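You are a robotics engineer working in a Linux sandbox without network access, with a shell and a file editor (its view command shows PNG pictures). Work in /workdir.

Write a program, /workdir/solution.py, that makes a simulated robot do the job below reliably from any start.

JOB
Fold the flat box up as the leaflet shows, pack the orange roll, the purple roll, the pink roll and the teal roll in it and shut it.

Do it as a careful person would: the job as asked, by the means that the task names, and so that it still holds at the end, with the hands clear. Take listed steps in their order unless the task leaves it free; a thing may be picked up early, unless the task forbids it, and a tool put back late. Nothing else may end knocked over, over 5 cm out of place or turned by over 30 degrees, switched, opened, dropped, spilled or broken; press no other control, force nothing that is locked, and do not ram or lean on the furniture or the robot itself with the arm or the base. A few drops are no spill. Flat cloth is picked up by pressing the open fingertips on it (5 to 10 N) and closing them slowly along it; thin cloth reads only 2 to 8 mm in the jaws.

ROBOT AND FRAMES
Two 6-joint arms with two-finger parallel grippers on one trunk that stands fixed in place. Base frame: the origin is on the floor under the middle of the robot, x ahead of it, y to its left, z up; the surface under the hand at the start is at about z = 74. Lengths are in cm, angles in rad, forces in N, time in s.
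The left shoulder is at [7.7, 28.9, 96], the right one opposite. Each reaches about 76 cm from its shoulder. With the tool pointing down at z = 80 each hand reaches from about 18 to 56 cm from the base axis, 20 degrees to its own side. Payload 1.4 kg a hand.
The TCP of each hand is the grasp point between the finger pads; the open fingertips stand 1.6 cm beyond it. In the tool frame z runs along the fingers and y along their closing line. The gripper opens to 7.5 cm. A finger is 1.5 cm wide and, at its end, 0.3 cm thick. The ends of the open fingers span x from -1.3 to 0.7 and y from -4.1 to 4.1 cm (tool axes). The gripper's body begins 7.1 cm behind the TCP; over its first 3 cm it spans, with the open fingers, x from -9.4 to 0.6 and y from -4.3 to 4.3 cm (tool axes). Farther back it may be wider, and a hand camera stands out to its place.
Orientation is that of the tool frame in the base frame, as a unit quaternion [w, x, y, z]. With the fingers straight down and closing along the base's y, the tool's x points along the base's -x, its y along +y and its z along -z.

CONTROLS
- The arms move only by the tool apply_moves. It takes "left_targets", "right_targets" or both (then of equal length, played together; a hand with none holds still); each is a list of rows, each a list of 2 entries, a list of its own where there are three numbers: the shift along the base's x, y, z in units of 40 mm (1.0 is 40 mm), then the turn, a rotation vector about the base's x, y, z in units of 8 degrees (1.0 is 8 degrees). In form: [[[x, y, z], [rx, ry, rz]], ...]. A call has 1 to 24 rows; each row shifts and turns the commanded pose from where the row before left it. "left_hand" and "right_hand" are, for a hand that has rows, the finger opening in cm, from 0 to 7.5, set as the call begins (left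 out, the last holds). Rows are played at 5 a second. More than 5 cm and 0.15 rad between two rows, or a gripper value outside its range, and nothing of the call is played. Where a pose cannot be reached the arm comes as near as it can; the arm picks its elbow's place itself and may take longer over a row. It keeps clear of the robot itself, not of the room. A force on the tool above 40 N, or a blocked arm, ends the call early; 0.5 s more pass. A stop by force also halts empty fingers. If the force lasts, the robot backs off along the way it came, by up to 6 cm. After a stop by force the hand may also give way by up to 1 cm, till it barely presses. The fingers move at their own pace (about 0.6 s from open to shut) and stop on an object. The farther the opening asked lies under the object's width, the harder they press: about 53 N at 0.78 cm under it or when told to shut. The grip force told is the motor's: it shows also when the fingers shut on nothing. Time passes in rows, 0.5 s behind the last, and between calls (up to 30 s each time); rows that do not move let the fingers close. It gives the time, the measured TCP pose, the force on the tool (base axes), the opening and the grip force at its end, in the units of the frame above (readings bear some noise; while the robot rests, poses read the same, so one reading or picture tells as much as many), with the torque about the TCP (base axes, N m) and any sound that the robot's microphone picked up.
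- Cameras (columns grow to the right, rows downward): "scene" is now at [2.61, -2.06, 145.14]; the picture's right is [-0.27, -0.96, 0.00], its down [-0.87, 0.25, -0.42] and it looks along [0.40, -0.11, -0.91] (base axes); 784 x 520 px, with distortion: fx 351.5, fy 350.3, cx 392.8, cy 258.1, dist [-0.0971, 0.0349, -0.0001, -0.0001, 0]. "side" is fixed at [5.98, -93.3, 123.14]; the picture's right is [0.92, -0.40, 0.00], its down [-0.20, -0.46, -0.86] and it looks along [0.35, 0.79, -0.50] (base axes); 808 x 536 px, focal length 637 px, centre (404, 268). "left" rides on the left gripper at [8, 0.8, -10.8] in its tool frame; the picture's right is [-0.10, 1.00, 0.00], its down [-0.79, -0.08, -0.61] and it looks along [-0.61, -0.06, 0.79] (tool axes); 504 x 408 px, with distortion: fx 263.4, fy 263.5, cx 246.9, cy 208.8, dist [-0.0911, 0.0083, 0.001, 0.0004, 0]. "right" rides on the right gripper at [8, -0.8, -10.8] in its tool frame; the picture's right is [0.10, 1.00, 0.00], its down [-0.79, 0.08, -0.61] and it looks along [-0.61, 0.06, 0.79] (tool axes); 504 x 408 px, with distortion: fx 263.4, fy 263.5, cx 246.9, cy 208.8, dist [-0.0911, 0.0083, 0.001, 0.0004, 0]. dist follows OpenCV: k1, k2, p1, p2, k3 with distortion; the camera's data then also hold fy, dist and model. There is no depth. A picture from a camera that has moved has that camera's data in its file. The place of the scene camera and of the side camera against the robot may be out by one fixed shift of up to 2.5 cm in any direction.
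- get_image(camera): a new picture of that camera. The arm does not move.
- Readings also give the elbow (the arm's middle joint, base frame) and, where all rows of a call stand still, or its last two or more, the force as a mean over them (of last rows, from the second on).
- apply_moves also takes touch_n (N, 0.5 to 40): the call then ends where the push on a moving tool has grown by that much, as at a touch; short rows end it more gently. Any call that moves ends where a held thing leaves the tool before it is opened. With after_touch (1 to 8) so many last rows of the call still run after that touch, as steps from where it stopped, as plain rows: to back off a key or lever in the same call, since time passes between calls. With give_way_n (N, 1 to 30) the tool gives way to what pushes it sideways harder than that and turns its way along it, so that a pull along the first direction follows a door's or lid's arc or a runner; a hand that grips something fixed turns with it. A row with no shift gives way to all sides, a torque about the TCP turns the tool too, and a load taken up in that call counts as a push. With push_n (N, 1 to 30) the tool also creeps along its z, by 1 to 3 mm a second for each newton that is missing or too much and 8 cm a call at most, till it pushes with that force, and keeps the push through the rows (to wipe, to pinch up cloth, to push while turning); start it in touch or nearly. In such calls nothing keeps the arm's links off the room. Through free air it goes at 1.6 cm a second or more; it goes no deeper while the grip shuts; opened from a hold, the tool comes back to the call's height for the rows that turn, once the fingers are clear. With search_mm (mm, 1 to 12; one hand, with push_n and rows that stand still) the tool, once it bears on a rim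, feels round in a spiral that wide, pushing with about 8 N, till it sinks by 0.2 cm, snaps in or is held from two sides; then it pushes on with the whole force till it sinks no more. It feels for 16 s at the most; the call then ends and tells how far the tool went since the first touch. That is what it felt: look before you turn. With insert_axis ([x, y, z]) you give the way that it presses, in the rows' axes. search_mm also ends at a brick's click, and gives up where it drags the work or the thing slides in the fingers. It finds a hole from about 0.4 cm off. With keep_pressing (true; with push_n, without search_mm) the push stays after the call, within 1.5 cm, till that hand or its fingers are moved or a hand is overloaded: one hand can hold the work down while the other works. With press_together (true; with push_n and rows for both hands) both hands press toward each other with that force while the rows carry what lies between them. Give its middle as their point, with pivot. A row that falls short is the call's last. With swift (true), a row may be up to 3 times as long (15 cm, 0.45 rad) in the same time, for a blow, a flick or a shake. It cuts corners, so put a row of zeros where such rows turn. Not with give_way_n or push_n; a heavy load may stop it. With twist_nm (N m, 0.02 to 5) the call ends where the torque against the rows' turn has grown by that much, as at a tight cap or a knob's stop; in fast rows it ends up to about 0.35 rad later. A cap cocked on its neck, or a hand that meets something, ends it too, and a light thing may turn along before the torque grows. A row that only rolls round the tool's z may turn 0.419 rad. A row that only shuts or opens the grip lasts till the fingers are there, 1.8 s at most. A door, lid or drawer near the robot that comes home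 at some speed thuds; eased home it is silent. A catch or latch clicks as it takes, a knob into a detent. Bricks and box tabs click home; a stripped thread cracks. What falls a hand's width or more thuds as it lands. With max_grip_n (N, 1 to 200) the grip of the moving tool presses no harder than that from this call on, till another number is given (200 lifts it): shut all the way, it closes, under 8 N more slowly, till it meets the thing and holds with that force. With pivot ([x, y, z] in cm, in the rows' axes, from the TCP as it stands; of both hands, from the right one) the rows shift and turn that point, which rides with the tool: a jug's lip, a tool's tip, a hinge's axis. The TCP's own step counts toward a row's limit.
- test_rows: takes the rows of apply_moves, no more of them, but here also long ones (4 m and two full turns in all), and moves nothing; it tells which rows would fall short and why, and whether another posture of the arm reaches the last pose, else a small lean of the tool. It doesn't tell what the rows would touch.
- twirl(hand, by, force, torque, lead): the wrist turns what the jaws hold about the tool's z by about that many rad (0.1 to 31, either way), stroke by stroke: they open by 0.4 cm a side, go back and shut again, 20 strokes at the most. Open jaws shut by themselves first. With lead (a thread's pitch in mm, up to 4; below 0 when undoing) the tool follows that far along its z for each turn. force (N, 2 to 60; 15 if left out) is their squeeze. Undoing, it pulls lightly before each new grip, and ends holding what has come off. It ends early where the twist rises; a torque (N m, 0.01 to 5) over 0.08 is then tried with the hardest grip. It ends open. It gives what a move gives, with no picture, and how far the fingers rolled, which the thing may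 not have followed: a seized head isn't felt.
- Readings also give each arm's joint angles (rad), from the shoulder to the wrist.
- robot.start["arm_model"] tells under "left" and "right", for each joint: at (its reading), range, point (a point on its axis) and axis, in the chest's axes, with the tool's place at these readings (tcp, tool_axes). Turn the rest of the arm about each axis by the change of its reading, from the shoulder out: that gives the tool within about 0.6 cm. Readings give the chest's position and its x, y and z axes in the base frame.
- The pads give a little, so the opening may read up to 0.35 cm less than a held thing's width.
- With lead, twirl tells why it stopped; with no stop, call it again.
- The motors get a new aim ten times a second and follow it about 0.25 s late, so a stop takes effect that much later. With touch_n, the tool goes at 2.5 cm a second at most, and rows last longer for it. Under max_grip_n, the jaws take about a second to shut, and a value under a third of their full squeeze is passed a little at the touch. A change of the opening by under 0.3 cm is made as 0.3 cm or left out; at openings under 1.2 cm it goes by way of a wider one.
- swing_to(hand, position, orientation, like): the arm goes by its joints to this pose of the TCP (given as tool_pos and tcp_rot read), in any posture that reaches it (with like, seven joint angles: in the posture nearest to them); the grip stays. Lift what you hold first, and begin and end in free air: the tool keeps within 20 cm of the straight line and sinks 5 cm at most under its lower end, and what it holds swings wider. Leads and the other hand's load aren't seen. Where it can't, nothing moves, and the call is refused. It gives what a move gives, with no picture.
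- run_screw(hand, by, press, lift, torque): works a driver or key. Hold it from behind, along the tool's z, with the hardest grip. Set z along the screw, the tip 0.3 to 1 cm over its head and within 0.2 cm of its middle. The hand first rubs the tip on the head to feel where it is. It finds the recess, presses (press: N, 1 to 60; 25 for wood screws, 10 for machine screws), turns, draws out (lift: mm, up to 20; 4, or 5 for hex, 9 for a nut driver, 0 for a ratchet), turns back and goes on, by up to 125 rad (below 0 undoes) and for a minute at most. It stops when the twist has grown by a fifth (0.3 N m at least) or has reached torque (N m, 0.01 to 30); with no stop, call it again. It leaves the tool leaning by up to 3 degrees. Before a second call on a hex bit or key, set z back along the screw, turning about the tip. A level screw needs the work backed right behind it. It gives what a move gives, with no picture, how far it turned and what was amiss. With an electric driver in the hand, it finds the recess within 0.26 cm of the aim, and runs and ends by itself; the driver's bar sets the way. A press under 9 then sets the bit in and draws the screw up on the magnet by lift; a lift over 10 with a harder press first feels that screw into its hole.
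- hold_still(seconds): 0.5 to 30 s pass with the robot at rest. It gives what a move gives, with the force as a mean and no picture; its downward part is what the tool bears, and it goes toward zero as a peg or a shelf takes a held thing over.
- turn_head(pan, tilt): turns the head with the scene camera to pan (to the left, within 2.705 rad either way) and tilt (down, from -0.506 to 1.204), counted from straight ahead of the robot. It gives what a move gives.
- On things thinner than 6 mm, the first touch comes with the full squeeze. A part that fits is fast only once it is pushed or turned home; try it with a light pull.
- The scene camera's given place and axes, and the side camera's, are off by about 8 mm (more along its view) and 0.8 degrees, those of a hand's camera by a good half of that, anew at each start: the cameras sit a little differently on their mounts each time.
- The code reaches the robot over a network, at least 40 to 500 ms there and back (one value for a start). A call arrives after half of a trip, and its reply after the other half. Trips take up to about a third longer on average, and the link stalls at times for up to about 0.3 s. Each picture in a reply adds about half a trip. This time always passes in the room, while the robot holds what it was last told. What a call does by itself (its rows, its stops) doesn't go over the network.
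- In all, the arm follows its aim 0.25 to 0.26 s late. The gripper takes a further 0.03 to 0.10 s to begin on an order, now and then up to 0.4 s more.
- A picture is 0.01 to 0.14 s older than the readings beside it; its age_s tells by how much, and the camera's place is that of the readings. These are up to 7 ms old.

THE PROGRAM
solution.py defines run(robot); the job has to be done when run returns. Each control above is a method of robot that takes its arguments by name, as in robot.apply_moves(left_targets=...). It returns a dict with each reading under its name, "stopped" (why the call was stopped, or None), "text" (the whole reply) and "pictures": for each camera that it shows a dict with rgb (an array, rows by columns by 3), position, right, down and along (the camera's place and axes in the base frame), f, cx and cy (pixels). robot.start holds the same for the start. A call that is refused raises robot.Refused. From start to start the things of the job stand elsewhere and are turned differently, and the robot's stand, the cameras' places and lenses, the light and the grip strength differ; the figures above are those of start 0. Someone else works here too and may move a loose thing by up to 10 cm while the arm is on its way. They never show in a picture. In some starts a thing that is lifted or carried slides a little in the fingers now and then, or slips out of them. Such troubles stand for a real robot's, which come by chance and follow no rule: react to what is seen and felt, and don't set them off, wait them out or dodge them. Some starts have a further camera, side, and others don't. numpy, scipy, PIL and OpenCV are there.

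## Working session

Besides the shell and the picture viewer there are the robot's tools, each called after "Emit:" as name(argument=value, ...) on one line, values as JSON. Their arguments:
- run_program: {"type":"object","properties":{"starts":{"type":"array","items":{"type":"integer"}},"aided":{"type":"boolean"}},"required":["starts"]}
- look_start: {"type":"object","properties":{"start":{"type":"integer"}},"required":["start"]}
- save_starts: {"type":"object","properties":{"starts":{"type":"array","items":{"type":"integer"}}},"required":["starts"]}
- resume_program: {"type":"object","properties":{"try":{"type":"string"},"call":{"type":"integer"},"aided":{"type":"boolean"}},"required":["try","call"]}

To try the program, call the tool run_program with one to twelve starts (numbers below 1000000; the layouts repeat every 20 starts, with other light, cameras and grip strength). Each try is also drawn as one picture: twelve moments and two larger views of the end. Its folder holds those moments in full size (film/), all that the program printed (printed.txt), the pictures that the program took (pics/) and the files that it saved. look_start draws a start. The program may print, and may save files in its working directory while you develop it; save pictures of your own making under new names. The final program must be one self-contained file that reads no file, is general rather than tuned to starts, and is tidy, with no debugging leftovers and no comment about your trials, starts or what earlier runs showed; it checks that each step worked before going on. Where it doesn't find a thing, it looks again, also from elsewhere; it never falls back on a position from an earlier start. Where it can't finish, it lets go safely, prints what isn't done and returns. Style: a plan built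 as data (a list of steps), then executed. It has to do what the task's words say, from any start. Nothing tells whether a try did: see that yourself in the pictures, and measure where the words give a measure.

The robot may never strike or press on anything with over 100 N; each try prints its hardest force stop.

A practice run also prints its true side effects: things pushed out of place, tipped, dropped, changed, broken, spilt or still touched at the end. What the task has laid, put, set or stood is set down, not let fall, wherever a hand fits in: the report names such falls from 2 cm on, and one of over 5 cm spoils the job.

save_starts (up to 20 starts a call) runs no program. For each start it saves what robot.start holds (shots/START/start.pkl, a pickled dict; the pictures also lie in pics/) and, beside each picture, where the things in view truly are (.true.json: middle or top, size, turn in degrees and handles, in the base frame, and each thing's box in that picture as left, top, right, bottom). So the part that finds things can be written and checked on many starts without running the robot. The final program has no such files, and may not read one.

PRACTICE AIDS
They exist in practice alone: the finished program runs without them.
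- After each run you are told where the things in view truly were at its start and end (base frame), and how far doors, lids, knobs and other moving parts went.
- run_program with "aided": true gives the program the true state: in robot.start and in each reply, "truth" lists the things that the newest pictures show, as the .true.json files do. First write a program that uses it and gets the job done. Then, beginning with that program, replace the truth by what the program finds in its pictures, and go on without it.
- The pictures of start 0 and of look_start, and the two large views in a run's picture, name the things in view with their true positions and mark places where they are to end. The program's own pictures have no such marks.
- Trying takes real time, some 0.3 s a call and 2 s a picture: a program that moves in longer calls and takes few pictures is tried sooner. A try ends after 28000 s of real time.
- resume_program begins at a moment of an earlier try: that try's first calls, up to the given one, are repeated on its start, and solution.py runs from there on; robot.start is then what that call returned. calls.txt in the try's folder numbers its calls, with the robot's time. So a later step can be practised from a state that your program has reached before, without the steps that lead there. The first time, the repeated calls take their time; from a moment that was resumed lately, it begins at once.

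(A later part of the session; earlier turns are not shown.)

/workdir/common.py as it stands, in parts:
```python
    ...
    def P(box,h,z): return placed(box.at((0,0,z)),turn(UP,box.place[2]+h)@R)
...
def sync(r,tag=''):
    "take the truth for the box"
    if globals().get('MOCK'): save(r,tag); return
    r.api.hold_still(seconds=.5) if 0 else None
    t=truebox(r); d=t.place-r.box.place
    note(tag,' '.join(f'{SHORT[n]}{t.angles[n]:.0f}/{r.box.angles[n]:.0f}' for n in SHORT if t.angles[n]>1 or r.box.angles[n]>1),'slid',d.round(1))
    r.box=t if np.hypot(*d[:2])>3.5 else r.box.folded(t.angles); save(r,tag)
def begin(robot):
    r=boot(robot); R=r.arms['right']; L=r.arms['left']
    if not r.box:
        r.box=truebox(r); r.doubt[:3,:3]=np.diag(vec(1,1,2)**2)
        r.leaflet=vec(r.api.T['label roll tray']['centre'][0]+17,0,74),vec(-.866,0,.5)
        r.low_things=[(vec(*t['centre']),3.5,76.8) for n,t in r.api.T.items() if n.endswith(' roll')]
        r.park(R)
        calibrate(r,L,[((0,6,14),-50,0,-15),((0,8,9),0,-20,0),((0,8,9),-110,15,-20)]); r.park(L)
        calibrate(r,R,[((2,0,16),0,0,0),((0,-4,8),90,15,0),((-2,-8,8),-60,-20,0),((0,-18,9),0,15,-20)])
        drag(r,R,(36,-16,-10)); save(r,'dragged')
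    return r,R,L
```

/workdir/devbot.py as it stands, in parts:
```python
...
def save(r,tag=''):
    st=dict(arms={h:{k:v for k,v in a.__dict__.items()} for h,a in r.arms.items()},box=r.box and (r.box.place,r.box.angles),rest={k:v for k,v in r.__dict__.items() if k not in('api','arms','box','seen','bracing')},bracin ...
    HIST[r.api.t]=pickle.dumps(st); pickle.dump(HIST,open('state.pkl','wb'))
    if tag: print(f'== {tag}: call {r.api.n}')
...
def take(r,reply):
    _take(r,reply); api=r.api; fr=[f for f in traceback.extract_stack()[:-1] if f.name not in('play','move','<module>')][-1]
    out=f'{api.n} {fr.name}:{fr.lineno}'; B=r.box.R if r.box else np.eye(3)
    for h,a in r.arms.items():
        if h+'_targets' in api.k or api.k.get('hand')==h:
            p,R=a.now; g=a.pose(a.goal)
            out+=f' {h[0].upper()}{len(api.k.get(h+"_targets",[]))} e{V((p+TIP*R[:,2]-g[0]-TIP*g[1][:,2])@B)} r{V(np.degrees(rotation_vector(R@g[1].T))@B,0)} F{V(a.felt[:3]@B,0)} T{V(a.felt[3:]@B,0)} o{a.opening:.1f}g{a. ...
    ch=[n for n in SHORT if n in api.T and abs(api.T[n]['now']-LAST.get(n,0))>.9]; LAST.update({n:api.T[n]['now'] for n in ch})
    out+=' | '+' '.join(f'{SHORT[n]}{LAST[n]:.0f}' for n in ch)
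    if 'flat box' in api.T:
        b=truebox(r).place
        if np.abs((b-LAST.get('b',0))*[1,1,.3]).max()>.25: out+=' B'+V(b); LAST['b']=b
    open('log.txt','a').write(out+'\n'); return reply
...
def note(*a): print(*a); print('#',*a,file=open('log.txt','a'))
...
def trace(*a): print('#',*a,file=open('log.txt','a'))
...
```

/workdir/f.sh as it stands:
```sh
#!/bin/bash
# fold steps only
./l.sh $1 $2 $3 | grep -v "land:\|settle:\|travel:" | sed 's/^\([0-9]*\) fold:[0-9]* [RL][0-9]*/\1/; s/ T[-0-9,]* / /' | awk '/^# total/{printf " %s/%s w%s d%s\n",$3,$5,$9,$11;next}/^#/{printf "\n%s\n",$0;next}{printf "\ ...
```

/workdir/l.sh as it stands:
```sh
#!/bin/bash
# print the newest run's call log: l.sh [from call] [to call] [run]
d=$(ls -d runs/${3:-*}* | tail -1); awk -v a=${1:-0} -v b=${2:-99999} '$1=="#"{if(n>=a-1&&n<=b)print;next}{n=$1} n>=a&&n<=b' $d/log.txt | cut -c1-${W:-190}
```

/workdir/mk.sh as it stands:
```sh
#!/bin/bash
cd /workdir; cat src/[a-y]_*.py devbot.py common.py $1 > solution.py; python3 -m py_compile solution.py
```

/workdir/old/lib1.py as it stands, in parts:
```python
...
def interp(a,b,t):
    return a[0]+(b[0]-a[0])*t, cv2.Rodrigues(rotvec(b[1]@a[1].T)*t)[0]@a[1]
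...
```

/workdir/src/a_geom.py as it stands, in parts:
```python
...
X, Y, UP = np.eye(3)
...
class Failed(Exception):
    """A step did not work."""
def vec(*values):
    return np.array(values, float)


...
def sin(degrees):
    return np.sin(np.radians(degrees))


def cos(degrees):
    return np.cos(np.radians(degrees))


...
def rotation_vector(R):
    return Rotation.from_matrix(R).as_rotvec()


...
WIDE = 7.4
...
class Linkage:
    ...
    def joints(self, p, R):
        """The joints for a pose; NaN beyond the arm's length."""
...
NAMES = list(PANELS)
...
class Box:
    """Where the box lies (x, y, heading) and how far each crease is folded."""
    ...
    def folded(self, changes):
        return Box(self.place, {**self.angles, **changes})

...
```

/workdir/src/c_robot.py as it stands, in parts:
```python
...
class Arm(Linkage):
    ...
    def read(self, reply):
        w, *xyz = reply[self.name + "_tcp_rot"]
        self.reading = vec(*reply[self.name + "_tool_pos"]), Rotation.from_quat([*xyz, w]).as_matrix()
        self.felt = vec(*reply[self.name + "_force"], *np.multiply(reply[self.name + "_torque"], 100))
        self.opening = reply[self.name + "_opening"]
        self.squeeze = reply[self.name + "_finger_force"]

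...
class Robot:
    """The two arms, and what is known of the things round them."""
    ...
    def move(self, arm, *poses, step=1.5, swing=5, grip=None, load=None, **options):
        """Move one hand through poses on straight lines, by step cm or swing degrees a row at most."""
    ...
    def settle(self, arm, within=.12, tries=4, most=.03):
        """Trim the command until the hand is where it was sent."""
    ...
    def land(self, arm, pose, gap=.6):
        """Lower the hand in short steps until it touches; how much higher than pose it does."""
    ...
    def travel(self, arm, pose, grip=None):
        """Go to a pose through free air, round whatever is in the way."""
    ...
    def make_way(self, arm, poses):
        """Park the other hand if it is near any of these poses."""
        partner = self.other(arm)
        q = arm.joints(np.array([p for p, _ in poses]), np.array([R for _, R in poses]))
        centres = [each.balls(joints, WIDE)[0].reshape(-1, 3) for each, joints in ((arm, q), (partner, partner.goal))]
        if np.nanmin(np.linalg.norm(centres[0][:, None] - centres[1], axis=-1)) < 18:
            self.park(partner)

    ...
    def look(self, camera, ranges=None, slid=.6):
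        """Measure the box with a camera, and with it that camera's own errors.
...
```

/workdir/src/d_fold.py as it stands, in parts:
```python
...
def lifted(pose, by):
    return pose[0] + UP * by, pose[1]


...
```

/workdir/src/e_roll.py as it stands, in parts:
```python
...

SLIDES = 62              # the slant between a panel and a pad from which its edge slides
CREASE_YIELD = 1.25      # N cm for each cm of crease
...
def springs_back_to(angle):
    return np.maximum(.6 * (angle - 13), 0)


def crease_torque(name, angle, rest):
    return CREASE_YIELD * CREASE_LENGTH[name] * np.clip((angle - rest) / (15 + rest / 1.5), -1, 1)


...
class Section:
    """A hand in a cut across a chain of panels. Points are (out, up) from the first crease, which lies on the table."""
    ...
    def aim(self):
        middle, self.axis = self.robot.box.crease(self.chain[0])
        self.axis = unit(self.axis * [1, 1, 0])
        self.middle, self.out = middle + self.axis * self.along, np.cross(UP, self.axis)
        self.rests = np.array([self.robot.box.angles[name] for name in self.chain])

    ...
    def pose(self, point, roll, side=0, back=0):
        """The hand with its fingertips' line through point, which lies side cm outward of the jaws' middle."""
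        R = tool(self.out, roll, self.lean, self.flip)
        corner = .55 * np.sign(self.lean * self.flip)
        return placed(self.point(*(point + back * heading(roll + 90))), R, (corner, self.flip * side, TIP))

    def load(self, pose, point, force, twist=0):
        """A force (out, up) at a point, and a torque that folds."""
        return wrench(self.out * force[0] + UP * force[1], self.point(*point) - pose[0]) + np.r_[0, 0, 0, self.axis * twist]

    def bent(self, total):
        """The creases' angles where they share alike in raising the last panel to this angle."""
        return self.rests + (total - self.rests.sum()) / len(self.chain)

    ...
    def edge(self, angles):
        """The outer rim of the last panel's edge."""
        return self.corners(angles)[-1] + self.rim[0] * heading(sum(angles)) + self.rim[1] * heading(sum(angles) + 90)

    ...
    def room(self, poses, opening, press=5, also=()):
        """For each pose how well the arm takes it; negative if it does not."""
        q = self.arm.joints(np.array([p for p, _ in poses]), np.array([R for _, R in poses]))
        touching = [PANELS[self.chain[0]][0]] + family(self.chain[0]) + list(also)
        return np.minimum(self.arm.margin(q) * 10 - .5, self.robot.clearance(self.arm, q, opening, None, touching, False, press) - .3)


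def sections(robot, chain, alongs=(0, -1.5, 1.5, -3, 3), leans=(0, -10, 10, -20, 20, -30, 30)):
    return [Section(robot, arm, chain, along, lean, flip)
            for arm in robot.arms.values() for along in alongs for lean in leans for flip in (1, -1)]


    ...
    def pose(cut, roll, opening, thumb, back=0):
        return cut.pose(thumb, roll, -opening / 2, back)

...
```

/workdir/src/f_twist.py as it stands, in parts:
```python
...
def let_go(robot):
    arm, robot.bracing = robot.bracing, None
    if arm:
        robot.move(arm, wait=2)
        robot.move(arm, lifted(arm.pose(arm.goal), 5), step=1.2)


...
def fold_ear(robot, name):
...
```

```bash
cd /workdir
python3 - <<'E'
s=open('src/e_roll.py').read()
i=s.index("def sections(")
s=s[:i]+'''def sections(robot, chain, alongs=(0, -1.5, 1.5, -3, 3), leans=(0, -10, 10, -20, 20)):
    return [Section(robot, arm, chain, along, lean, flip)
            for arm in robot.arms.values() for along in alongs for lean in leans for flip in (1, -1)]


def first_grip(cut):
    """How far behind the crease the thumb can stand, and how far up the other pad the edge then lies."""
    width = cut.widths.sum()
    depth = np.clip(cut.edge(cut.rests)[1], 0, .38 * width)
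    return next(d for d in np.arange(width + .9, 0, -.05) if cut.grip(cut.rests.sum(), d, depth)[1] < 6.7), depth


def best_section(robot, chain):
    """The hand and its place that fold a chain best, and a rating that is negative if none does."""
    cuts = sections(robot, chain)
    inset, depth = first_grip(cuts[0])
    first, opening, thumb = cuts[0].grip(cuts[0].rests.sum(), inset, depth)
    rolls = np.r_[first, np.arange(38, first, -5.)[::-1]]

    def rate(cut):
        poses = [cut.thumbed(first, opening, thumb, 7)] + [cut.thumbed(roll, opening, thumb) for roll in rolls]
        rooms = np.minimum.accumulate(cut.room(poses, WIDE, PRESS))[1:]
        cut.steepest, room = rolls[rooms > 0].max(initial=0), rooms[rolls >= 20][0]
        leaning = abs(cut.lean) / (45 if depth > .6 else 4)
        return room if room < 0 else max(.01, min(room, 1.5) + cut.steepest / 12 - leaning - abs(cut.along) / 20)

    return max(((rate(cut), cut) for cut in cuts), key=lambda pair: pair[0])


def fold(robot, chain, most):
    """Fold a panel some way toward the angle most: a thumb presses behind its crease while the other finger
    carries its edge up and then, if the edge comes free to slide, pushes its face over."""
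    rating, cut = best_section(robot, chain)
    if rating < 0:
        raise Failed(f"no way to fold the {chain[-1]}")
    arm, rest, (inset, depth) = cut.arm, cut.rests.sum(), first_grip(cut)
    first, opening, thumb = cut.grip(rest, inset, depth)
    first -= 1.5
    note("fold", chain, arm.name, cut.along, cut.lean, cut.flip, cut.steepest, f"rest {rest:.0f} inset {inset:.1f} depth {depth:.1f}")
    robot.make_way(arm, [cut.thumbed(first, opening, thumb, 7), cut.thumbed(cut.steepest, opening, thumb)])
    robot.travel(arm, cut.thumbed(first, opening, thumb, 7), WIDE)
    robot.look(arm.name)
    cut.aim()
    robot.move(arm, cut.thumbed(first, opening + .2, thumb, 1.2), step=1, wait=1)
    robot.settle(arm, .25)
    cut.middle += UP * robot.land(arm, cut.thumbed(first, opening + .2, thumb))
    down = cut.thumbed(first, opening, thumb)
    robot.move(arm, down, load=cut.load(down, thumb, (0, -2)), grip=opening - .2, squeeze=20, wait=3)
    for share in (.5, 1):
        robot.move(arm, load=cut.load(down, thumb, (0, -PRESS * share)), wait=3)
    lift = crease_torque(chain[0], 90, 0) / cut.widths.sum()
    reached = total = rest
    while True:
        roll, opening, thumb = cut.grip(total, inset, depth, cut.steepest)
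        slant, goal = total - roll, cut.thumbed(first if total == rest else roll, opening, thumb)
        stuck = slant < STICKS
        push = 10 if stuck else 1.5 * lift
        twist = (slant < 75 and total > rest) * opening * np.clip((lift + 1 - push * sin(slant)) / cos(slant), -3, 7)
        jaws = dict(grip=0, squeeze=push) if stuck else dict(
            grip=opening - np.interp(slant, (55, 85), (1.3, 0)),
            squeeze=max(2, push - min(13, PRESS * sin(roll) + INWARD * cos(roll)) / 2) + 5 * (slant > 90))
        try:
            robot.move(arm, goal, swing=3.1, load=cut.load(goal, thumb, (-INWARD, -PRESS), twist), wait=1 + 2 * (total == rest), **jaws)
        except Stopped:
            break
        wider = arm.opening + .25 * stuck - opening
        trace(f"total {total:.0f} roll {roll:.0f} opening {opening:.2f} wider {wider:.2f} inset {inset:.2f}")
        if wider < -.7 and depth < .6 and stuck or wider > .6 and not stuck:
            break
        if stuck and wider > -.7:
            inset += wider / cos(roll)
            cut.middle += cut.out * wider / cos(roll)
        reached = total
        ahead = [t for t in np.minimum(total + vec(10, 7, 4), most) if t > total + 1 and cut.grip(t, inset, depth, cut.steepest)]
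        if not ahead or inset < .2:
            break
        total = ahead[0]
    rests = np.maximum(cut.rests, springs_back_to(cut.bent(reached)))
    back = cut.thumbed(np.clip(roll, 12, 25), WIDE, vec(-inset, thumb[1]))
    robot.move(arm, back, swing=7, load=cut.load(back, thumb, (0, -.6 * PRESS)), grip=WIDE, wait=2)
    robot.move(arm, load=cut.load(back, thumb, (0, -1)), wait=3)
    robot.move(arm, lifted(back, 5), step=1.2)
    robot.box = robot.box.folded(dict(zip(chain, rests)))
'''
s=s.replace('''    def load(self, pose''','''    def thumbed(self, roll, opening, thumb, back=0):
        return self.pose(thumb, roll, -opening / 2, back)

    def load(self, pose''')
s=s.replace("SLIDES = 62              # the slant between a panel and a pad from which its edge slides","STICKS, SLIDES = 36, 62  # slants between a panel and a pad: below one its edge sticks, above the other it slides\nPRESS, INWARD = 22, 2    # how the thumb bears on the card, N")
open('src/e_roll.py','w').write(s)
E
cat dv.py | head -30; cat t15.py | head -30
```

```text
import pickle,glob,json,sys,time
for f in sorted(glob.glob('/workdir/src/[ab]_*.py')): exec(open(f).read())
np.set_printoptions(precision=2,suppress=True,linewidth=190)
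def q2R(q): return Rotation.from_quat([q[1],q[2],q[3],q[0]]).as_matrix()
def draw(view,box,s=1.4):
    im=cv2.resize(view.rgb[:,:,::-1],None,fx=s,fy=s)
    P,N,O=card_edges(view,box)
    if len(P):
        off,ok=edge_offsets(view,P,N,3)
        for u,o,k in zip(view.project(P),off,ok): cv2.circle(im,tuple(int(v) for v in (u+.5)*s),1,(0,255,0) if k and abs(o)<1.5 else (0,0,255),-1)
    return im
def sheet(ims,cols=3,f='v/m.png'):
    H=max(i.shape[0] for i in ims);W=max(i.shape[1] for i in ims)
    ims=[cv2.copyMakeBorder(i,0,H-i.shape[0],0,W-i.shape[1],0) for i in ims]; ims+=[ims[0]*0]*(-len(ims)%cols)
    cv2.imwrite(f,np.vstack([np.hstack(ims[k:k+cols]) for k in range(0,len(ims),cols)]))
import pickle,glob,numpy as np,sys
G={}; exec(open('/workdir/solution.py').read(),G); globals().update(G)
out=[]
for i in range(20):
    st=pickle.load(open(f'shots/{i}/start.pkl','rb'))
    if 'side' not in st['pictures']: continue
    v=View(st['pictures']['side']); a=Arm('right',st); c,rad=a.balls(a.q,7.5); px=v.project(c)
    print(i,px[:,1].min().round(),end='; ')
    out.append((px[26:,1].min(),i,v,c,rad))
out.sort(key=lambda t:-t[0]); ims=[]
for _,i,v,c,rad in out[:2]:
    im=cv2.resize(v.rgb[:,:,::-1],None,fx=1.4,fy=1.4)
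    for p,r_,d in zip(v.project(c),rad,(c-v.eye)@v.R[:,2]): cv2.circle(im,tuple(int(x) for x in p*1.4),int(r_/d*v.focal[0]*1.4),(0,255,0),1)
    ims.append(im[:480,:800])
cv2.imwrite('v/m.png',np.vstack(ims))
```

```bash
cd /workdir && nproc && cat > t16.py <<'E'
import pickle,glob,numpy as np,sys,types
from multiprocessing import Pool
for f in sorted(glob.glob('src/[a-y]_*.py')): exec(open(f).read())
st=pickle.load(open('shots/18/start.pkl','rb'))
r=Robot(types.SimpleNamespace(start=st))
_s=sections
def sections(robot,chain,*a): return _s(robot,chain,(0,-3,3),(0,))
CH=[(['far side'],{}),(['near side'],{}),(['wall top','inner wall'],'s'),(['front wall'],'w'),(['far wing'],'f'),(['near wing'],'f'),(['flap'],'f')]
S={'far side':78,'near side':78,**{n:80 for n in NAMES if 'ear' in n and n.endswith('ear')}}
ST={'s':S,'w':{**S,'wall top':60,'inner wall':30},'f':{**{n:90 for n in S},'front wall':90,'wall top':90,'inner wall':90}}
def f(p):
    out=''
    for c,a in CH:
        r.box=Box(p).folded(ST[a] if a else {})
        k,cut=best_section(r,c)
        out+='-' if k<0 else ('LR' if cut.steepest>=38 else 'lr' if cut.steepest>=28 else '..')[cut.arm.name=='right']
    return out
xs=range(29,46,2)
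with Pool(4) as P:
  for y in (-8,-16,-24,-32):
    print('y',y,'  x:',list(xs))
    for h in (30,15,0,-15,-30,-45):
        print(f'{h:4d}',' '.join(P.map(f,[(x,y,h) for x in xs])))
E
OMP_NUM_THREADS=1 timeout 500 python3 t16.py
```

```text
2
y -8   x: [29, 31, 33, 35, 37, 39, 41, 43, 45]
  30 L---RRR L--RRRR R--RRRR RR-RRrR RR-RRrR RrRRRrR RrRRR.R -rRR-r- -rRR-.-
  15 R---RRR R--RRRR R--RRRR R.-RRRR RRRRRRR RRRRRRR RrRRRrR RrRRRrR -rRR-rR
   0 R--l.-R R--Rr-R R-lRR-R R-lRR-R RRRRRRR RRRRRRR RrRRRRR Rr.RRRR Rr-RRrR
 -15 R--l--- R-Ll--- R-Lrr-- RRLRR-R RRRRR-R RRlRRRR RRlRRRR Rr.RRRR -r--RRR
 -30 R-LL--- R-LL--- RRLL--- RRRR--- RRLR.-- RRLRr-- RRlRR-R RR-RRRR RR-RRRR
 -45 R-RL--- R-LL--- RRLL--- RRRR--- RRLR--- RR-R--- RR-R.-- RR--r-- RR--R--
y -16   x: [29, 31, 33, 35, 37, 39, 41, 43, 45]
  30 r---RRR r--RRRR RR-RRRR RR-RRRR RR-RRrR RRRR-rR RRRR-r- RRRR-.- RrRR---
  15 r--RRRR R--RRRR R--RRRR R-.RRRR RRRRRRR RRRRRrR RRRRRrR RrRRRrR RrRRRrR
   0 R--Rr-R R--RR-R R--RR-R R-rRRRR RRRRRRR RRRRRRR RRRRRRR RRRRRRR RrRRRrR
 -15 R--r--- R-.R--- R-.R--- RRrRr-R RRRRR-R RRRRR-R RRRRRRR RRRRRRR Rr-RRRR
 -30 R-lr--- R-.R--- RRRr--- RRRR--- RRRR--- RRRRr-- RRRRr-R RR-RRRR RR-RRRR
 -45 R-l.--- R-Rr--- RRRr--- RRRR--- RRRR--- RRRR--- RRRR--- RR-Rr-- RR-RR--
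y -24   x: [29, 31, 33, 35, 37, 39, 41, 43, 45]
  30 r---RRR R--RRRR RR-RRRR RR-RRRR RR-RRrR RRRR-r- RRRR-.- RRRR--- RRRR---
  15 r--RRRR R--RRRR R--RRRR RR-RRRR RRRRRRR RRRRRrR RRRRRrR RRRRRrR RrRRR.-
   0 R--RR-R R--RRRR R--RRRR R-RRRRR RRRRRRR RRRRRRR RRRRRRR RRRRRRR RRRRRrR
 -15 R--R--- R--R--- R-.R.-R RRRRr-R RRRRR-R RRRRR-R RRRRRRR RRRRRRR RRRRRRR
 -30 R--R--- R-.r--- RRrR--- RRRR--- RRRR.-- RRRRr-R RRRRr-R RRRRRRR RRRRRRR
 -45 R-.r--- R-rr--- RRRR--- RRRR--- RRRR--- RRRR--- RRRR--- RRRR.-- RR-Rr--
y -32   x: [29, 31, 33, 35, 37, 39, 41, 43, 45]
  30 R---RRR R--RRRR RR-RRRR RR-RRrR RR-R-rR RRRR-.- RRRR--- RRRR--- RRRR---
  15 R--RRRR R--RRRR R--RRRR RR-RRRR RRRRRrR RRRR-rR RRRR-r- RRRR-.- RRRR---
   0 r--RRRR R--RRRR R-RRRRR R-RRRRR RRRRRRR RRRRRrR RRRRRrR RRRRRrR RRRRRrR
 -15 R--RR-R R--RR-R R-RRRRR RRRRRRR RRRRRRR RRRRRRR RRRRRRR RRRRRRR RRRRRrR
 -30 R--R.-. R-rRr-. RRRRr-. RRRRR-R RRRRRRR RRRRRRR RRRRRRR RRRRRRR RRRRRRR
 -45 R-rr--- R-RR--- RRRR--- RRRR--- RRRR--- RRRR--- RRRRr-R RRRRR-R RRRRR-R
```

```bash
cd /workdir && sed -i 's/drag(r,R,(36,-16,-10))/drag(r,R,(38.5,-17,-5))/' common.py && cat >> common.py <<'E'
def passes(r,chain,most,want,n=5):
    for i in range(n):
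        if sum(r.box.angles[c] for c in chain)>=want: return
        fold(r,chain,most); sync(r,'fold')
    if sum(r.box.angles[c] for c in chain)<want-15: raise Failed(str(chain))
E
cat > e27.py <<'E'
RESUME="057"
def run(robot):
    r,R,L=begin(robot)
    try:
        passes(r,['far side'],160,74)
        passes(r,['near side'],160,74)
        for e in ('far back ear','far front ear','near front ear','near back ear'):
            fold_ear(r,e); sync(r,'ear')
        let_go(r); save(r,'ears')
        passes(r,['wall top','inner wall'],175,80,5)
    except Failed as e: print('FAILED',e)
E
./mk.sh e27.py && time python3 mock.py 18 2>&1 | grep -v "^==" | tail -30
```

```text
cal left [ 0.   0.1 -0.1  0.1 -0.1 -0. ] [ 0.07 -0.03 -0.03] [ 0.   0.1 -0. ] 279/282
cal left [ 0.   0.1 -0.1  0.1 -0.  -0.2] [ 0.05 -0.02  0.01] [ 0.   0.1 -0. ] 243/246
cal left [ 0.   0.2 -0.3  0.2 -0.1 -0.1] [ 0.02 -0.04 -0.02] [0.1 0.1 0. ] 218/256
cal right [ 0.1  0.   0.1 -0.1 -0.1  0.2] [-0.05  0.09 -0.06] [-0.1 -0.1 -0.1] 191/203
cal right [ 0.1  0.1 -0.1 -0.  -0.1  0.1] [ 0.04  0.04 -0.03] [-0.   0.1  0. ] 158/186
cal right [ 0.1  0.1 -0.  -0.1 -0.1  0.1] [-0.04 -0.03 -0.03] [ 0.  -0.1  0. ] 147/148
cal right [ 0.1  0.1  0.  -0.1 -0.1  0.1] [-0.01  0.02 -0.01] [-0.  0. -0.] 140/140
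fold ['far side'] right 0 0 -1 38.0 rest 0 inset 2.8 depth 0.0
fold ['near side'] right 0 0 1 38.0 rest 0 inset 2.8 depth 0.0
twist far back ear right [ 10.5 -11.4   0. ] [-0.91  0.42  0.  ] 1 1.8333333333333333 [  0. 150.]
brace left [-6.  15.5  0.3] [ 0.  -0.3 -1. ]
twist far front ear right [10.5 11.4  0. ] [-0.97 -0.26  0.  ] -1 2.5 [ 15. 150.]
brace left [-6.  15.5  0.3] [ 0.4 -0.6 -0.7]
twist near front ear right [-10.2  10.7   0. ] [0.97 0.26 0.  ] -1 1.5 [  0. 150.]
brace left [ 6.  15.5  0.3] [ 0.  -0.7 -0.7]
twist near back ear right [-10.2 -10.7   0. ] [ 1. -0.  0.] 1 0.0 [  0. 150.]
fold ['wall top', 'inner wall'] right -1.5 0 1 38.0 rest 0 inset 2.3 depth 0.0
fold ['wall top', 'inner wall'] right -1.5 0 1 38.0 rest 37 inset 2.8 depth 1.7
real	0m22.025s
user	0m32.484s
sys	0m1.704s
```

Emit:
run_program(starts=[18], aided=true)

```text
start 18: the program ran to its end; ended at 264 s after 154 calls; force stops 0; side effects: none; picture: runs/059_start18/film.png
truly, at the start (base frame, cm): flat box middle [39.5, -10.4, 74.1], turned 173.0 degrees; orange roll middle [35.6, 22.7, 75.5], turned -141.0 degrees; flat box inside top [39.4, -10.5, 74.3], turned 173.0 degrees; purple roll middle [35.4, 14.1, 75.5], turned -106.0 degrees; pink roll middle [44.2, 22.6, 75.5], turned -71.0 degrees; teal roll middle [44.0, 14.0, 75.5], turned -36.0 degrees; flat box right side middle [29.4, -9.2, 74.1], turned to 0.0 degrees (shut 90.0, open 0.0); flat box right front ear middle [30.7, 1.5, 74.1], turned to 0.0 degrees (shut 90.0, open 0.0); label roll tray middle [39.8, 18.4, 74.6], turned -91.0 degrees; flat box right back ear middle [28.2, -19.7, 74.1], turned to 0.0 degrees (shut 90.0, open 0.0); flat box front wall middle [40.7, 0.2, 74.1], turned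 to -0.0 degrees (shut 90.0, open 0.0); flat box wall top middle [40.9, 2.5, 74.1], turned to 0.0 degrees (shut 90.0, open 0.0); flat box back wall middle [38.2, -20.9, 74.1], turned to -0.0 degrees (shut 90.0, open 0.0); flat box inner wall middle [41.2, 4.7, 74.1], turned to 0.0 degrees (shut 90.0, open 0.0); flat box right lid wing middle [27.9, -30.2, 74.1], turned to 0.0 degrees (shut 90.0, open 0.0); flat box left side middle [49.5, -11.5, 74.1], turned to 0.0 degrees (shut 90.0, open 0.0)
truly, at the end (base frame, cm): flat box middle [31.4, -14.6, 74.2], turned 178.0 degrees; orange roll middle [35.6, 22.7, 75.5], turned -141.0 degrees; flat box inside top [31.4, -14.8, 74.3], turned 178.0 degrees; purple roll middle [35.4, 14.1, 75.5], turned -106.0 degrees; pink roll middle [44.2, 22.6, 75.5], turned -71.0 degrees; teal roll middle [44.0, 14.0, 75.5], turned -36.0 degrees; flat box right side middle [21.3, -14.4, 74.2], turned to 0.1 degrees (shut 90.0, open 0.0); flat box right front ear middle [21.7, -3.6, 74.2], turned to 0.1 degrees (shut 90.0, open 0.0); flat box right back ear middle [21.1, -24.9, 74.2], turned to 0.3 degrees (shut 90.0, open 0.0); flat box front wall middle [31.7, -4.0, 74.2], turned to 0.1 degrees (shut 90.0, open 0.0); flat box back wall middle [31.2, -25.3, 74.2], turned to 0.0 degrees (shut 90.0, open 0.0); flat box wall top middle [31.8, -1.7, 74.2], turned to -0.0 degrees (shut 90.0, open 0.0); flat box inner wall middle [31.9, 0.5, 74.2], turned to -0.0 degrees (shut 90.0, open 0.0); flat box left side middle [40.1, -14.9, 76.0], turned to 74.4 degrees (shut 90.0, open 0.0); flat box left front ear middle [40.4, -4.1, 76.0], turned to -0.0 degrees (shut 90.0, open 0.0); flat box left back ear middle [39.8, -25.4, 76.0], turned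 to 0.0 degrees (shut 90.0, open 0.0)
truly, parts that move: flat box right side turns from 90 (shut) to 0 (open) degrees: 0 at the start, 0 to 0.1 on the way, 0.1 at the end; flat box right front ear turns from 90 (shut) to 0 (open) degrees: 0 at the start, 0 to 0.1 on the way, 0.1 at the end; flat box right back ear turns from 90 (shut) to 0 (open) degrees: 0 at the start, 0 to 0.3 on the way, 0.3 at the end; flat box front wall turns from 90 (shut) to 0 (open) degrees: -0 at the start, -0 to 0.2 on the way, 0.1 at the end; flat box wall top turns from 90 (shut) to 0 (open) degrees: 0 at the start, 0 to 0 on the way, -0 at the end; flat box back wall turns from 90 (shut) to 0 (open) degrees: -0 at the start, -0 to 0.1 on the way, 0 at the end; flat box inner wall turns from 90 (shut) to 0 (open) degrees: 0 at the start, 0 to 0 on the way, -0 at the end; flat box right lid wing turns from 90 (shut) to 0 (open) degrees: 0 at the start, 0 to 0 on the way, 0 at the end
KEY 4 taken 
cal left [-0.1  1.  -1.1  2.5  3.1 -0.8] [ 0.21 -0.12  0.16] [ 3.8 -0.4  2. ] 256/285
cal left [-0.3  0.6 -0.1  2.4  3.2 -1.3] [-0.22  0.04 -0.08] [ 0.7  1.1 -0.7] 237/246
cal left [-0.4  0.   0.9  2.2  3.5 -2.1] [-0.    0.36 -0.04] [0.7 0.4 0.5] 246/262
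cal right [ 0.8 -1.1  1.1 -2.4  0.6 -0. ] [-0.43  0.51 -0.16] [ 1.6 -1.9  0.5] 176/195
cal right [ 1.4 -1.1  1.5 -3.5 -0.1  0.1] [-0.5   0.2  -0.24] [-0.4 -1.  -0. ] 158/179
cal right [ 1.4 -1.8  2.6 -4.  -0.4 -0.5] [-0.53  0.16  0.07] [-0.1  0.   0.3] 152/158
cal right [ 1.5 -1.2  1.5 -3.6 -0.4 -0.7] [-0.06 -0.23  0.2 ] [ 0.  -0.1 -0.2] 135/145
== dragged: call 25
fold ['far side'] right 0 0 -1 38.0 rest 0 inset 2.8 depth 0.0
fold fs3/0 slid [-0.4 -0.5 -2.7]
== fold: call 44
fold ['far side'] right 0 0 -1 38.0 rest 3 inset 2.8 depth 0.0
STOP 64 stopped in row 3 (right hand): the arm was blocked (hand on something outside); the commanded pose is now the 
fold fs28/24 slid [-1.3 -0.4 -1.3]
== fold: call 67
fold ['far side'] right 0 0 -1 38.0 rest 28 inset 3.1 depth 1.5
STOP 90 stopped in row 3 (right hand): the arm was blocked; the commanded pose is now the measured one
fold fs40/45 slid [-3.7 -0.3  0.2]
== fold: call 93
fold ['far side'] right 0 0 -1 38.0 rest 40 inset 3.4 depth 1.5
fold fs40/64 slid [-3.2 -0.3  1.2]
== fold: call 121
fold ['far side'] right 0 0 -1 38.0 rest 40 inset 3.4 depth 1.5
fold fs74/85 slid [-2.1 -0.3 -1.6]
== fold: call 151
fold ['near side'] right 0 20 1 38.0 rest 0 inset 2.8 depth 0.0
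KEY 154 right hand out of reach, approached as far as the arm can row 5 (row 5: the arm would meet the robot's body; short by 1.0 cm and 0.0 rad)
FAILED right hand out of reach, approached as far as the arm can: row 5 (row 5: the arm would meet the robot's body; short by 1.0 cm and 0.0 rad)
```

```bash
cd /workdir && ./f.sh 25 151; ./l.sh 26 38 | cut -c1-110;  ./l.sh 62 67 | cut -c1-110; ./l.sh 88 93 | cut -c1-110
```

```text
# fold ['far side'] right 0 0 -1 38.0 rest 0 inset 2.8 depth 0.0
39 e0.7,0.4,0.6 r0,-2,0 F4,1,23 o6.3g11 |  0/-3 w-0.13 d2.77
40 e0.8,0.4,0.5 r1,-2,0 F5,1,22 o6.3g9 | fs12 10/3 w-0.01 d2.64
41 e0.4,0.4,0.4 r1,-2,0 F2,0,22 o5.0g0 | fs3 20/9 w-1.16 d2.63
# fold fs3/0 slid [-0.4 -0.5 -2.7]
# fold ['far side'] right 0 0 -1 38.0 rest 3 inset 2.8 depth 0.0
58 e0.6,0.6,0.6 r1,-2,0 F4,1,22 o6.3g12 | fs4 3/-1 w-0.12 d2.77
59 e0.7,0.5,0.6 r1,-1,0 F4,0,22 o6.3g9 | fs14 13/4 w0.04 d2.65
60 e0.7,0.6,0.6 r1,-2,0 F4,1,22 o6.2g10 | fs23 23/10 w-0.02 d2.69
61 e0.7,0.5,0.5 r1,-2,0 F5,0,21 o6.1g10 | fs33 33/16 w0.03 d2.67
62 e0.7,0.4,0.6 r1,-1,0 F5,0,22 o5.9g7 | fs42 43/22 w0.04 d2.70
63 e0.8,0.5,0.6 r1,-1,1 F5,1,19 o5.7g9 | fs51 53/27 w0.01 d2.74
# fold fs28/24 slid [-1.3 -0.4 -1.3]
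# fold ['far side'] right 0 0 -1 38.0 rest 28 inset 3.1 depth 1.5
83 e0.4,0.4,0.7 r1,-1,1 F4,0,22 o6.2g11 | fs29 28/1 w-0.22 d3.12
84 e0.4,0.3,0.6 r1,-1,0 F4,0,22 o5.8g6 | fs42 38/6 w-0.22 d2.90
85 e0.7,0.3,0.7 r1,-2,0 F4,1,22 o5.5g5 | fs51 48/11 w-0.35 d2.68
86 e0.8,0.4,0.6 r1,-2,0 F5,1,21 o5.0g5 | fs59 58/17 w-0.51 d2.68
87 e0.9,0.2,0.6 r1,-2,0 F6,-2,20 o4.6g3 | fs65 B37.9,-15.0,-7.0 68/22 w-0.66 d2.68
88 e1.0,0.3,0.6 r1,-2,0 F6,-1,20 o4.1g2 | fs70 B37.6,-15.0,-6.0 78/27 w-0.73 d2.68
89 e0.9,0.4,0.6 r2,-2,0 F6,0,20 o3.7g2 | fs74 B37.0,-14.9,-6.0 88/32 w-0.75 d2.68
# fold fs40/45 slid [-3.7 -0.3  0.2]
# fold ['far side'] right 0 0 -1 38.0 rest 40 inset 3.4 depth 1.5
109 e0.7,0.5,0.5 r1,-2,0 F1,0,21 o5.4g6 | fs41 B35.2,-14.8,-4.0 40/7 w-0.98 d3.37
110 e0.8,0.6,0.4 r1,-2,0 F4,0,21 o5.0g0 | fs50 50/11 w-1.36 d3.37
111 e1.0,0.7,0.4 r2,-2,1 F5,1,21 o4.7g0 | fs56 60/16 w-1.40 d3.37
112 e1.2,0.7,0.4 r2,-3,0 F6,1,19 o4.3g0 | fs62 B34.8,-14.8,-4.0 70/20 w-1.39 d3.37
113 e1.3,0.5,0.4 r2,-3,0 F6,0,18 o4.0g0 | fs66 80/25 w-1.32 d3.37
114 e1.6,0.6,0.5 r2,-3,0 F8,-1,18 o3.7g0 | fs69 B34.4,-14.8,-3.0 90/29 w-1.13 d3.37
115 e1.1,1.0,0.6 r3,-2,1 F7,2,19 o3.6g0 | fs66 B33.2,-14.8,-2.0 100/33 w-0.74 d3.37
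116 e1.2,0.8,0.7 r3,-2,1 F7,0,20 o3.3g4 | fs67 B32.9,-14.7,-2.0 110/36 w-0.42 d3.37
117 e1.2,0.6,0.7 r2,-2,0 F5,-1,23 o3.3g3 | fs70 120/38 w0.20 d3.37
118 e1.5,0.6,0.9 r2,-3,0 F5,-1,24 o3.3g5 |  130/38 w0.77 d3.37
# fold fs40/64 slid [-3.2 -0.3  1.2]
# fold ['far side'] right 0 0 -1 38.0 rest 40 inset 3.4 depth 1.5
136 e0.1,0.2,0.4 r1,-1,0 F3,0,21 o6.1g8 | fs42 B32.6,-14.8,-2.0 40/7 w-0.33 d3.37
137 e0.1,0.2,0.3 r1,-1,0 F2,0,20 o5.4g5 | fs55 50/12 w-0.72 d3.03
138 e0.1,0.2,0.2 r1,-1,0 F3,-1,20 o4.6g3 | fs66 B32.2,-14.8,-1.0 60/17 w-1.18 d3.03
139 e0.3,0.2,0.3 r1,-1,0 F4,0,20 o4.1g0 | fs74 70/22 w-1.30 d3.03
140 e0.5,0.2,0.2 r1,-1,0 F7,-1,18 o3.5g0 | fs88 80/26 w-1.53 d3.03
141 e0.9,0.3,0.4 r1,-2,0 F8,0,20 o3.3g0 | fs93 90/31 w-1.24 d3.03
142 e0.7,0.3,0.5 r1,-1,0 F6,0,21 o3.1g0 | fs98 B31.8,-14.8,-1.0 100/35 w-0.95 d3.03
143 e0.7,0.0,0.3 r0,-2,0 F6,-1,23 o2.9g0 | fs104 110/38 w-0.59 d3.03
144 e1.0,0.1,0.6 r0,-2,0 F8,-1,23 o2.7g0 | fs107 120/38 w-0.13 d3.03
145 e1.0,0.1,0.6 r0,-2,0 F7,-1,24 o2.1g0 | fs116 130/38 w-0.13 d3.03
146 e0.9,0.0,0.5 r0,-2,0 F7,-2,23 o1.7g0 | fs121 140/38 w-0.16 d3.03
147 e1.0,0.1,0.6 r0,-2,0 F8,-1,22 o1.3g0 | fs127 150/38 w-0.16 d3.03
148 e1.1,0.1,0.6 r0,-2,0 F7,-1,23 o1.3g0 |  154/38 w0.02 d3.03
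# fold fs74/85 slid [-2.1 -0.3 -1.6]
# fold ['near side'] right 0 20 1 38.0 rest 0 inset 2.8 depth 0.0
26 travel:727 R16 e-0.2,0.0,0.1 r0,1,0 F-5,-3,0 T-4,-2,-3 o7.5g0 | 
28 fold:974 R7 e0.1,0.0,-0.1 r0,0,0 F1,0,0 T-6,4,-4 o7.5g0 | 
29 land:653 R3 e0.1,0.1,0.0 r0,0,0 F1,-1,1 T-3,4,-2 o7.5g0 | 
30 land:659 R2 e0.1,0.1,0.0 r0,0,0 F1,0,1 T-6,1,-1 o7.5g0 | 
31 land:659 R2 e0.1,0.1,0.0 r0,0,0 F1,0,1 T-3,2,-3 o7.5g0 | 
32 land:659 R2 e0.1,0.0,0.1 r0,0,0 F1,-2,4 T-3,-8,-6 o7.5g0 | 
33 land:659 R2 e0.1,0.1,0.3 r0,0,0 F0,1,5 T2,-14,-6 o7.5g0 | 
34 land:659 R2 e0.1,0.1,0.5 r0,0,0 F-1,1,5 T0,-20,-7 o7.5g0 | 
35 land:659 R2 e0.1,0.1,0.7 r0,0,0 F-1,0,6 T2,-17,-2 o7.5g0 | 
36 fold:978 R4 e0.7,0.4,0.0 r1,-1,0 F6,2,1 T0,-12,-3 o6.5g0 | 
37 fold:980 R4 e0.8,0.4,0.3 r1,-2,0 F3,1,10 T-3,-29,-1 o6.4g0 | 
38 fold:980 R4 e0.9,0.4,0.6 r0,-2,0 F0,0,21 T6,-49,-4 o6.4g0 | 
# total 33 roll 16 opening 6.30 wider 0.03 inset 2.67
62 fold:993 R3 e0.7,0.4,0.6 r1,-1,0 F5,0,22 T4,49,7 o5.9g7 | fs42
# total 43 roll 22 opening 6.13 wider 0.04 inset 2.70
63 fold:993 R3 e0.8,0.5,0.6 r1,-1,1 F5,1,19 T3,27,8 o5.7g9 | fs51
# total 53 roll 27 opening 5.92 wider 0.01 inset 2.74
64 fold:993 R3 e0.3,0.2,-0.2 r1,-1,0 F1,1,0 T2,-6,0 o5.2g0 | fs28 B38.7,-15.1,-8.0
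65 fold:1010 R5 e0.3,0.2,0.1 r0,0,0 F-3,-1,16 T11,36,-7 o7.4g0 |  B38.4,-15.0,-7.0
66 fold:1011 R4 e0.2,0.2,-0.2 r0,0,1 F-1,2,5 T5,16,-9 o7.4g0 | 
67 fold:1012 R5 e-0.3,0.0,-0.3 r0,1,1 F0,0,-2 T3,-5,-7 o7.4g0 | 
# fold fs28/24 slid [-1.3 -0.4 -1.3]
# fold ['far side'] right 0 0 -1 38.0 rest 28 inset 3.1 depth 1.5
# total 68 roll 22 opening 5.22 wider -0.66 inset 2.68
88 fold:993 R3 e1.0,0.3,0.6 r1,-2,0 F6,-1,20 T6,21,2 o4.1g2 | fs70 B37.6,-15.0,-6.0
# total 78 roll 27 opening 4.85 wider -0.73 inset 2.68
89 fold:993 R3 e0.9,0.4,0.6 r2,-2,0 F6,0,20 T3,18,8 o3.7g2 | fs74 B37.0,-14.9,-6.0
# total 88 roll 32 opening 4.43 wider -0.75 inset 2.68
90 fold:993 R3 e0.3,0.2,-0.2 r2,0,0 F1,1,-1 T3,5,-1 o3.2g0 | fs72 B36.2,-14.9,-5.0
91 fold:1010 R6 e0.5,0.3,0.3 r0,-1,0 F-2,-1,17 T6,33,-15 o7.4g0 | fs40 B35.6,-14.7,-5.0
92 fold:1011 R4 e0.3,0.3,-0.1 r0,0,0 F-2,1,4 T4,11,-10 o7.4g0 | 
93 fold:1012 R5 e-0.3,-0.1,-0.3 r0,1,1 F1,0,-2 T1,-8,-7 o7.4g0 | 
# fold fs40/45 slid [-3.7 -0.3  0.2]
# fold ['far side'] right 0 0 -1 38.0 rest 40 inset 3.4 depth 1.5
```

```bash
cd /workdir && sed -n 60,68p runs/059_start18/calls.txt | cut -c1-400; python3 - <<'E'
s=open('devbot.py').read()
s=s.replace(''' o{a.opening:.1f}g{a.squeeze:.0f}'
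''',''' o{a.opening:.1f}g{a.squeeze:.0f}'
            d=np.linalg.norm(a.told[0]-a.reading[0])
            if d>6: out+=f' d{d:.0f}/{np.linalg.norm(rotation_vector(a.told[1]@a.reading[1].T)):.2f}/{np.abs(a.joints(*a.told)-a.joints(*a.reading)).max():.2f}'
''')
open('devbot.py','w').write(s)
E
grep -h "STOP.*blocked" runs/0[3-5]*/printed.txt | cut -c1-100
```

```text
60 119.9 s apply_moves
61 121.7 s apply_moves
62 123.4 s apply_moves
63 125.1 s apply_moves
64 127.4 s apply_moves
65 129.0 s apply_moves
66 130.4 s apply_moves
67 132.1 s apply_moves
68 135.7 s apply_moves
STOP 75 stopped in row 6 (right hand): the arm was blocked (hand on something outside); the commande
STOP 176 stopped in row 3 (right hand): the arm was blocked (hand on something outside); the command
STOP 177 stopped in row 3 (right hand): the arm was blocked (hand on something outside); the command
STOP 407 stopped in row 1 (right hand): the arm was blocked (hand on something outside); the command
STOP 64 stopped in row 3 (right hand): the arm was blocked (hand on something outside); the commande
STOP 90 stopped in row 3 (right hand): the arm was blocked; the commanded pose is now the measured o
```

```bash
cd /workdir && cat > e28.py <<'E'
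RESUME="059"
def run(robot):
    r,R,L=begin(robot)
    fold(r,['far side'],160); sync(r,'fold')
E
./mk.sh e28.py && OFF=1 python3 mock.py 18 44 | head -14; echo; OFF=1 python3 mock.py 18 67 | head -20; sed -i 's/059/053/' e28.py;  ./mk.sh e28.py && OFF=1 python3 mock.py 18 45 | head -14; sed -i 's/053/059/' e28.py
```

```text
fold ['far side'] right 0 0 -1 38.0 rest 3 inset 2.8 depth 0.0
55 4 [-1.1  0.5 -6. ] 6.2 d3.6 rot3
56 4 [-2.9  0.4 -6.2] 6.9 d1.8 rot6
57 4 [-3.8 -0.1 -5.8] 6.9 d1.0 rot7
58 3 [-5.3 -0.5 -5.7] 7.8 d1.6 rot10
59 3 [-6.6 -0.9 -5.8] 8.9 d1.4 rot13
60 3 [-7.9 -1.3 -6. ] 10.0 d1.3 rot16
61 3 [-9.  -1.7 -6.3] 11.1 d1.2 rot19
62 3 [-9.5 -2.  -6.5] 11.7 d0.7 rot20
63 3 [-10.4  -2.5  -6.8] 12.7 d1.1 rot22
64 3 [-11.1  -3.   -7.2] 13.6 d0.9 rot25
65 2 [-11.3  -3.2  -7.4] 13.9 d0.3 rot25
66 4 [-4.7 -0.9 -4.9] 6.9 d7.4 rot12
== fold: call 68

fold ['far side'] right 0 0 -1 38.0 rest 28 inset 3.1 depth 1.5
79 4 [-1.6  0.4 -5.9] 6.1 d3.6 rot4
80 4 [-3.4  0.3 -6. ] 6.9 d1.8 rot7
81 4 [-5.  -0.3 -5.8] 7.6 d1.7 rot9
82 3 [-6.  -0.6 -5.7] 8.3 d1.0 rot12
83 3 [-7.3 -1.  -5.8] 9.4 d1.4 rot15
84 3 [-8.5 -1.4 -5.9] 10.5 d1.3 rot18
85 3 [-9.6 -1.9 -6.1] 11.6 d1.2 rot20
86 3 [-10.5  -2.3  -6.4] 12.5 d1.0 rot22
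87 3 [-11.3  -2.7  -6.7] 13.4 d0.9 rot24
88 3 [-11.7  -3.   -6.9] 13.9 d0.6 rot26
89 2 [-11.6  -3.2  -7. ] 13.9 d0.2 rot26
90 2 [-12.2  -3.6  -7.5] 14.7 d0.8 rot27
91 2 [-12.9  -3.7  -7.7] 15.5 d0.8 rot29
92 2 [-11.7  -2.9  -7.2] 14.1 d1.5 rot28
93 3 [-11.5  -2.7  -7.1] 13.8 d0.4 rot27
94 2 [-11.3  -2.5  -6.9] 13.5 d0.3 rot26
95 4 [-4.6 -0.9 -4.9] 6.8 d7.2 rot12
== fold: call 97
fold ['far side'] right 0 0 -1 38.0 rest 6 inset 2.8 depth 0.2
56 4 [-1.   0.5 -5.7] 5.8 d3.3 rot3
57 4 [-2.9  0.4 -5.8] 6.4 d1.8 rot6
58 4 [-3.7 -0.2 -5.3] 6.5 d1.1 rot6
59 3 [-5.1 -0.6 -5.3] 7.4 d1.5 rot10
60 3 [-6.5 -1.  -5.4] 8.5 d1.4 rot13
61 3 [-7.6 -1.4 -5.6] 9.6 d1.3 rot15
62 3 [-8.7 -1.8 -5.8] 10.6 d1.1 rot18
63 3 [-9.2 -2.1 -6. ] 11.1 d0.6 rot19
64 3 [-10.   -2.5  -6.3] 12.1 d1.0 rot22
65 3 [-10.6  -3.   -6.7] 12.9 d0.8 rot24
66 2 [-10.9  -3.2  -6.9] 13.3 d0.5 rot25
67 2 [-11.6  -3.6  -7.4] 14.3 d0.9 rot27
68 2 [-12.2  -4.   -7.9] 15.1 d0.8 rot28
```

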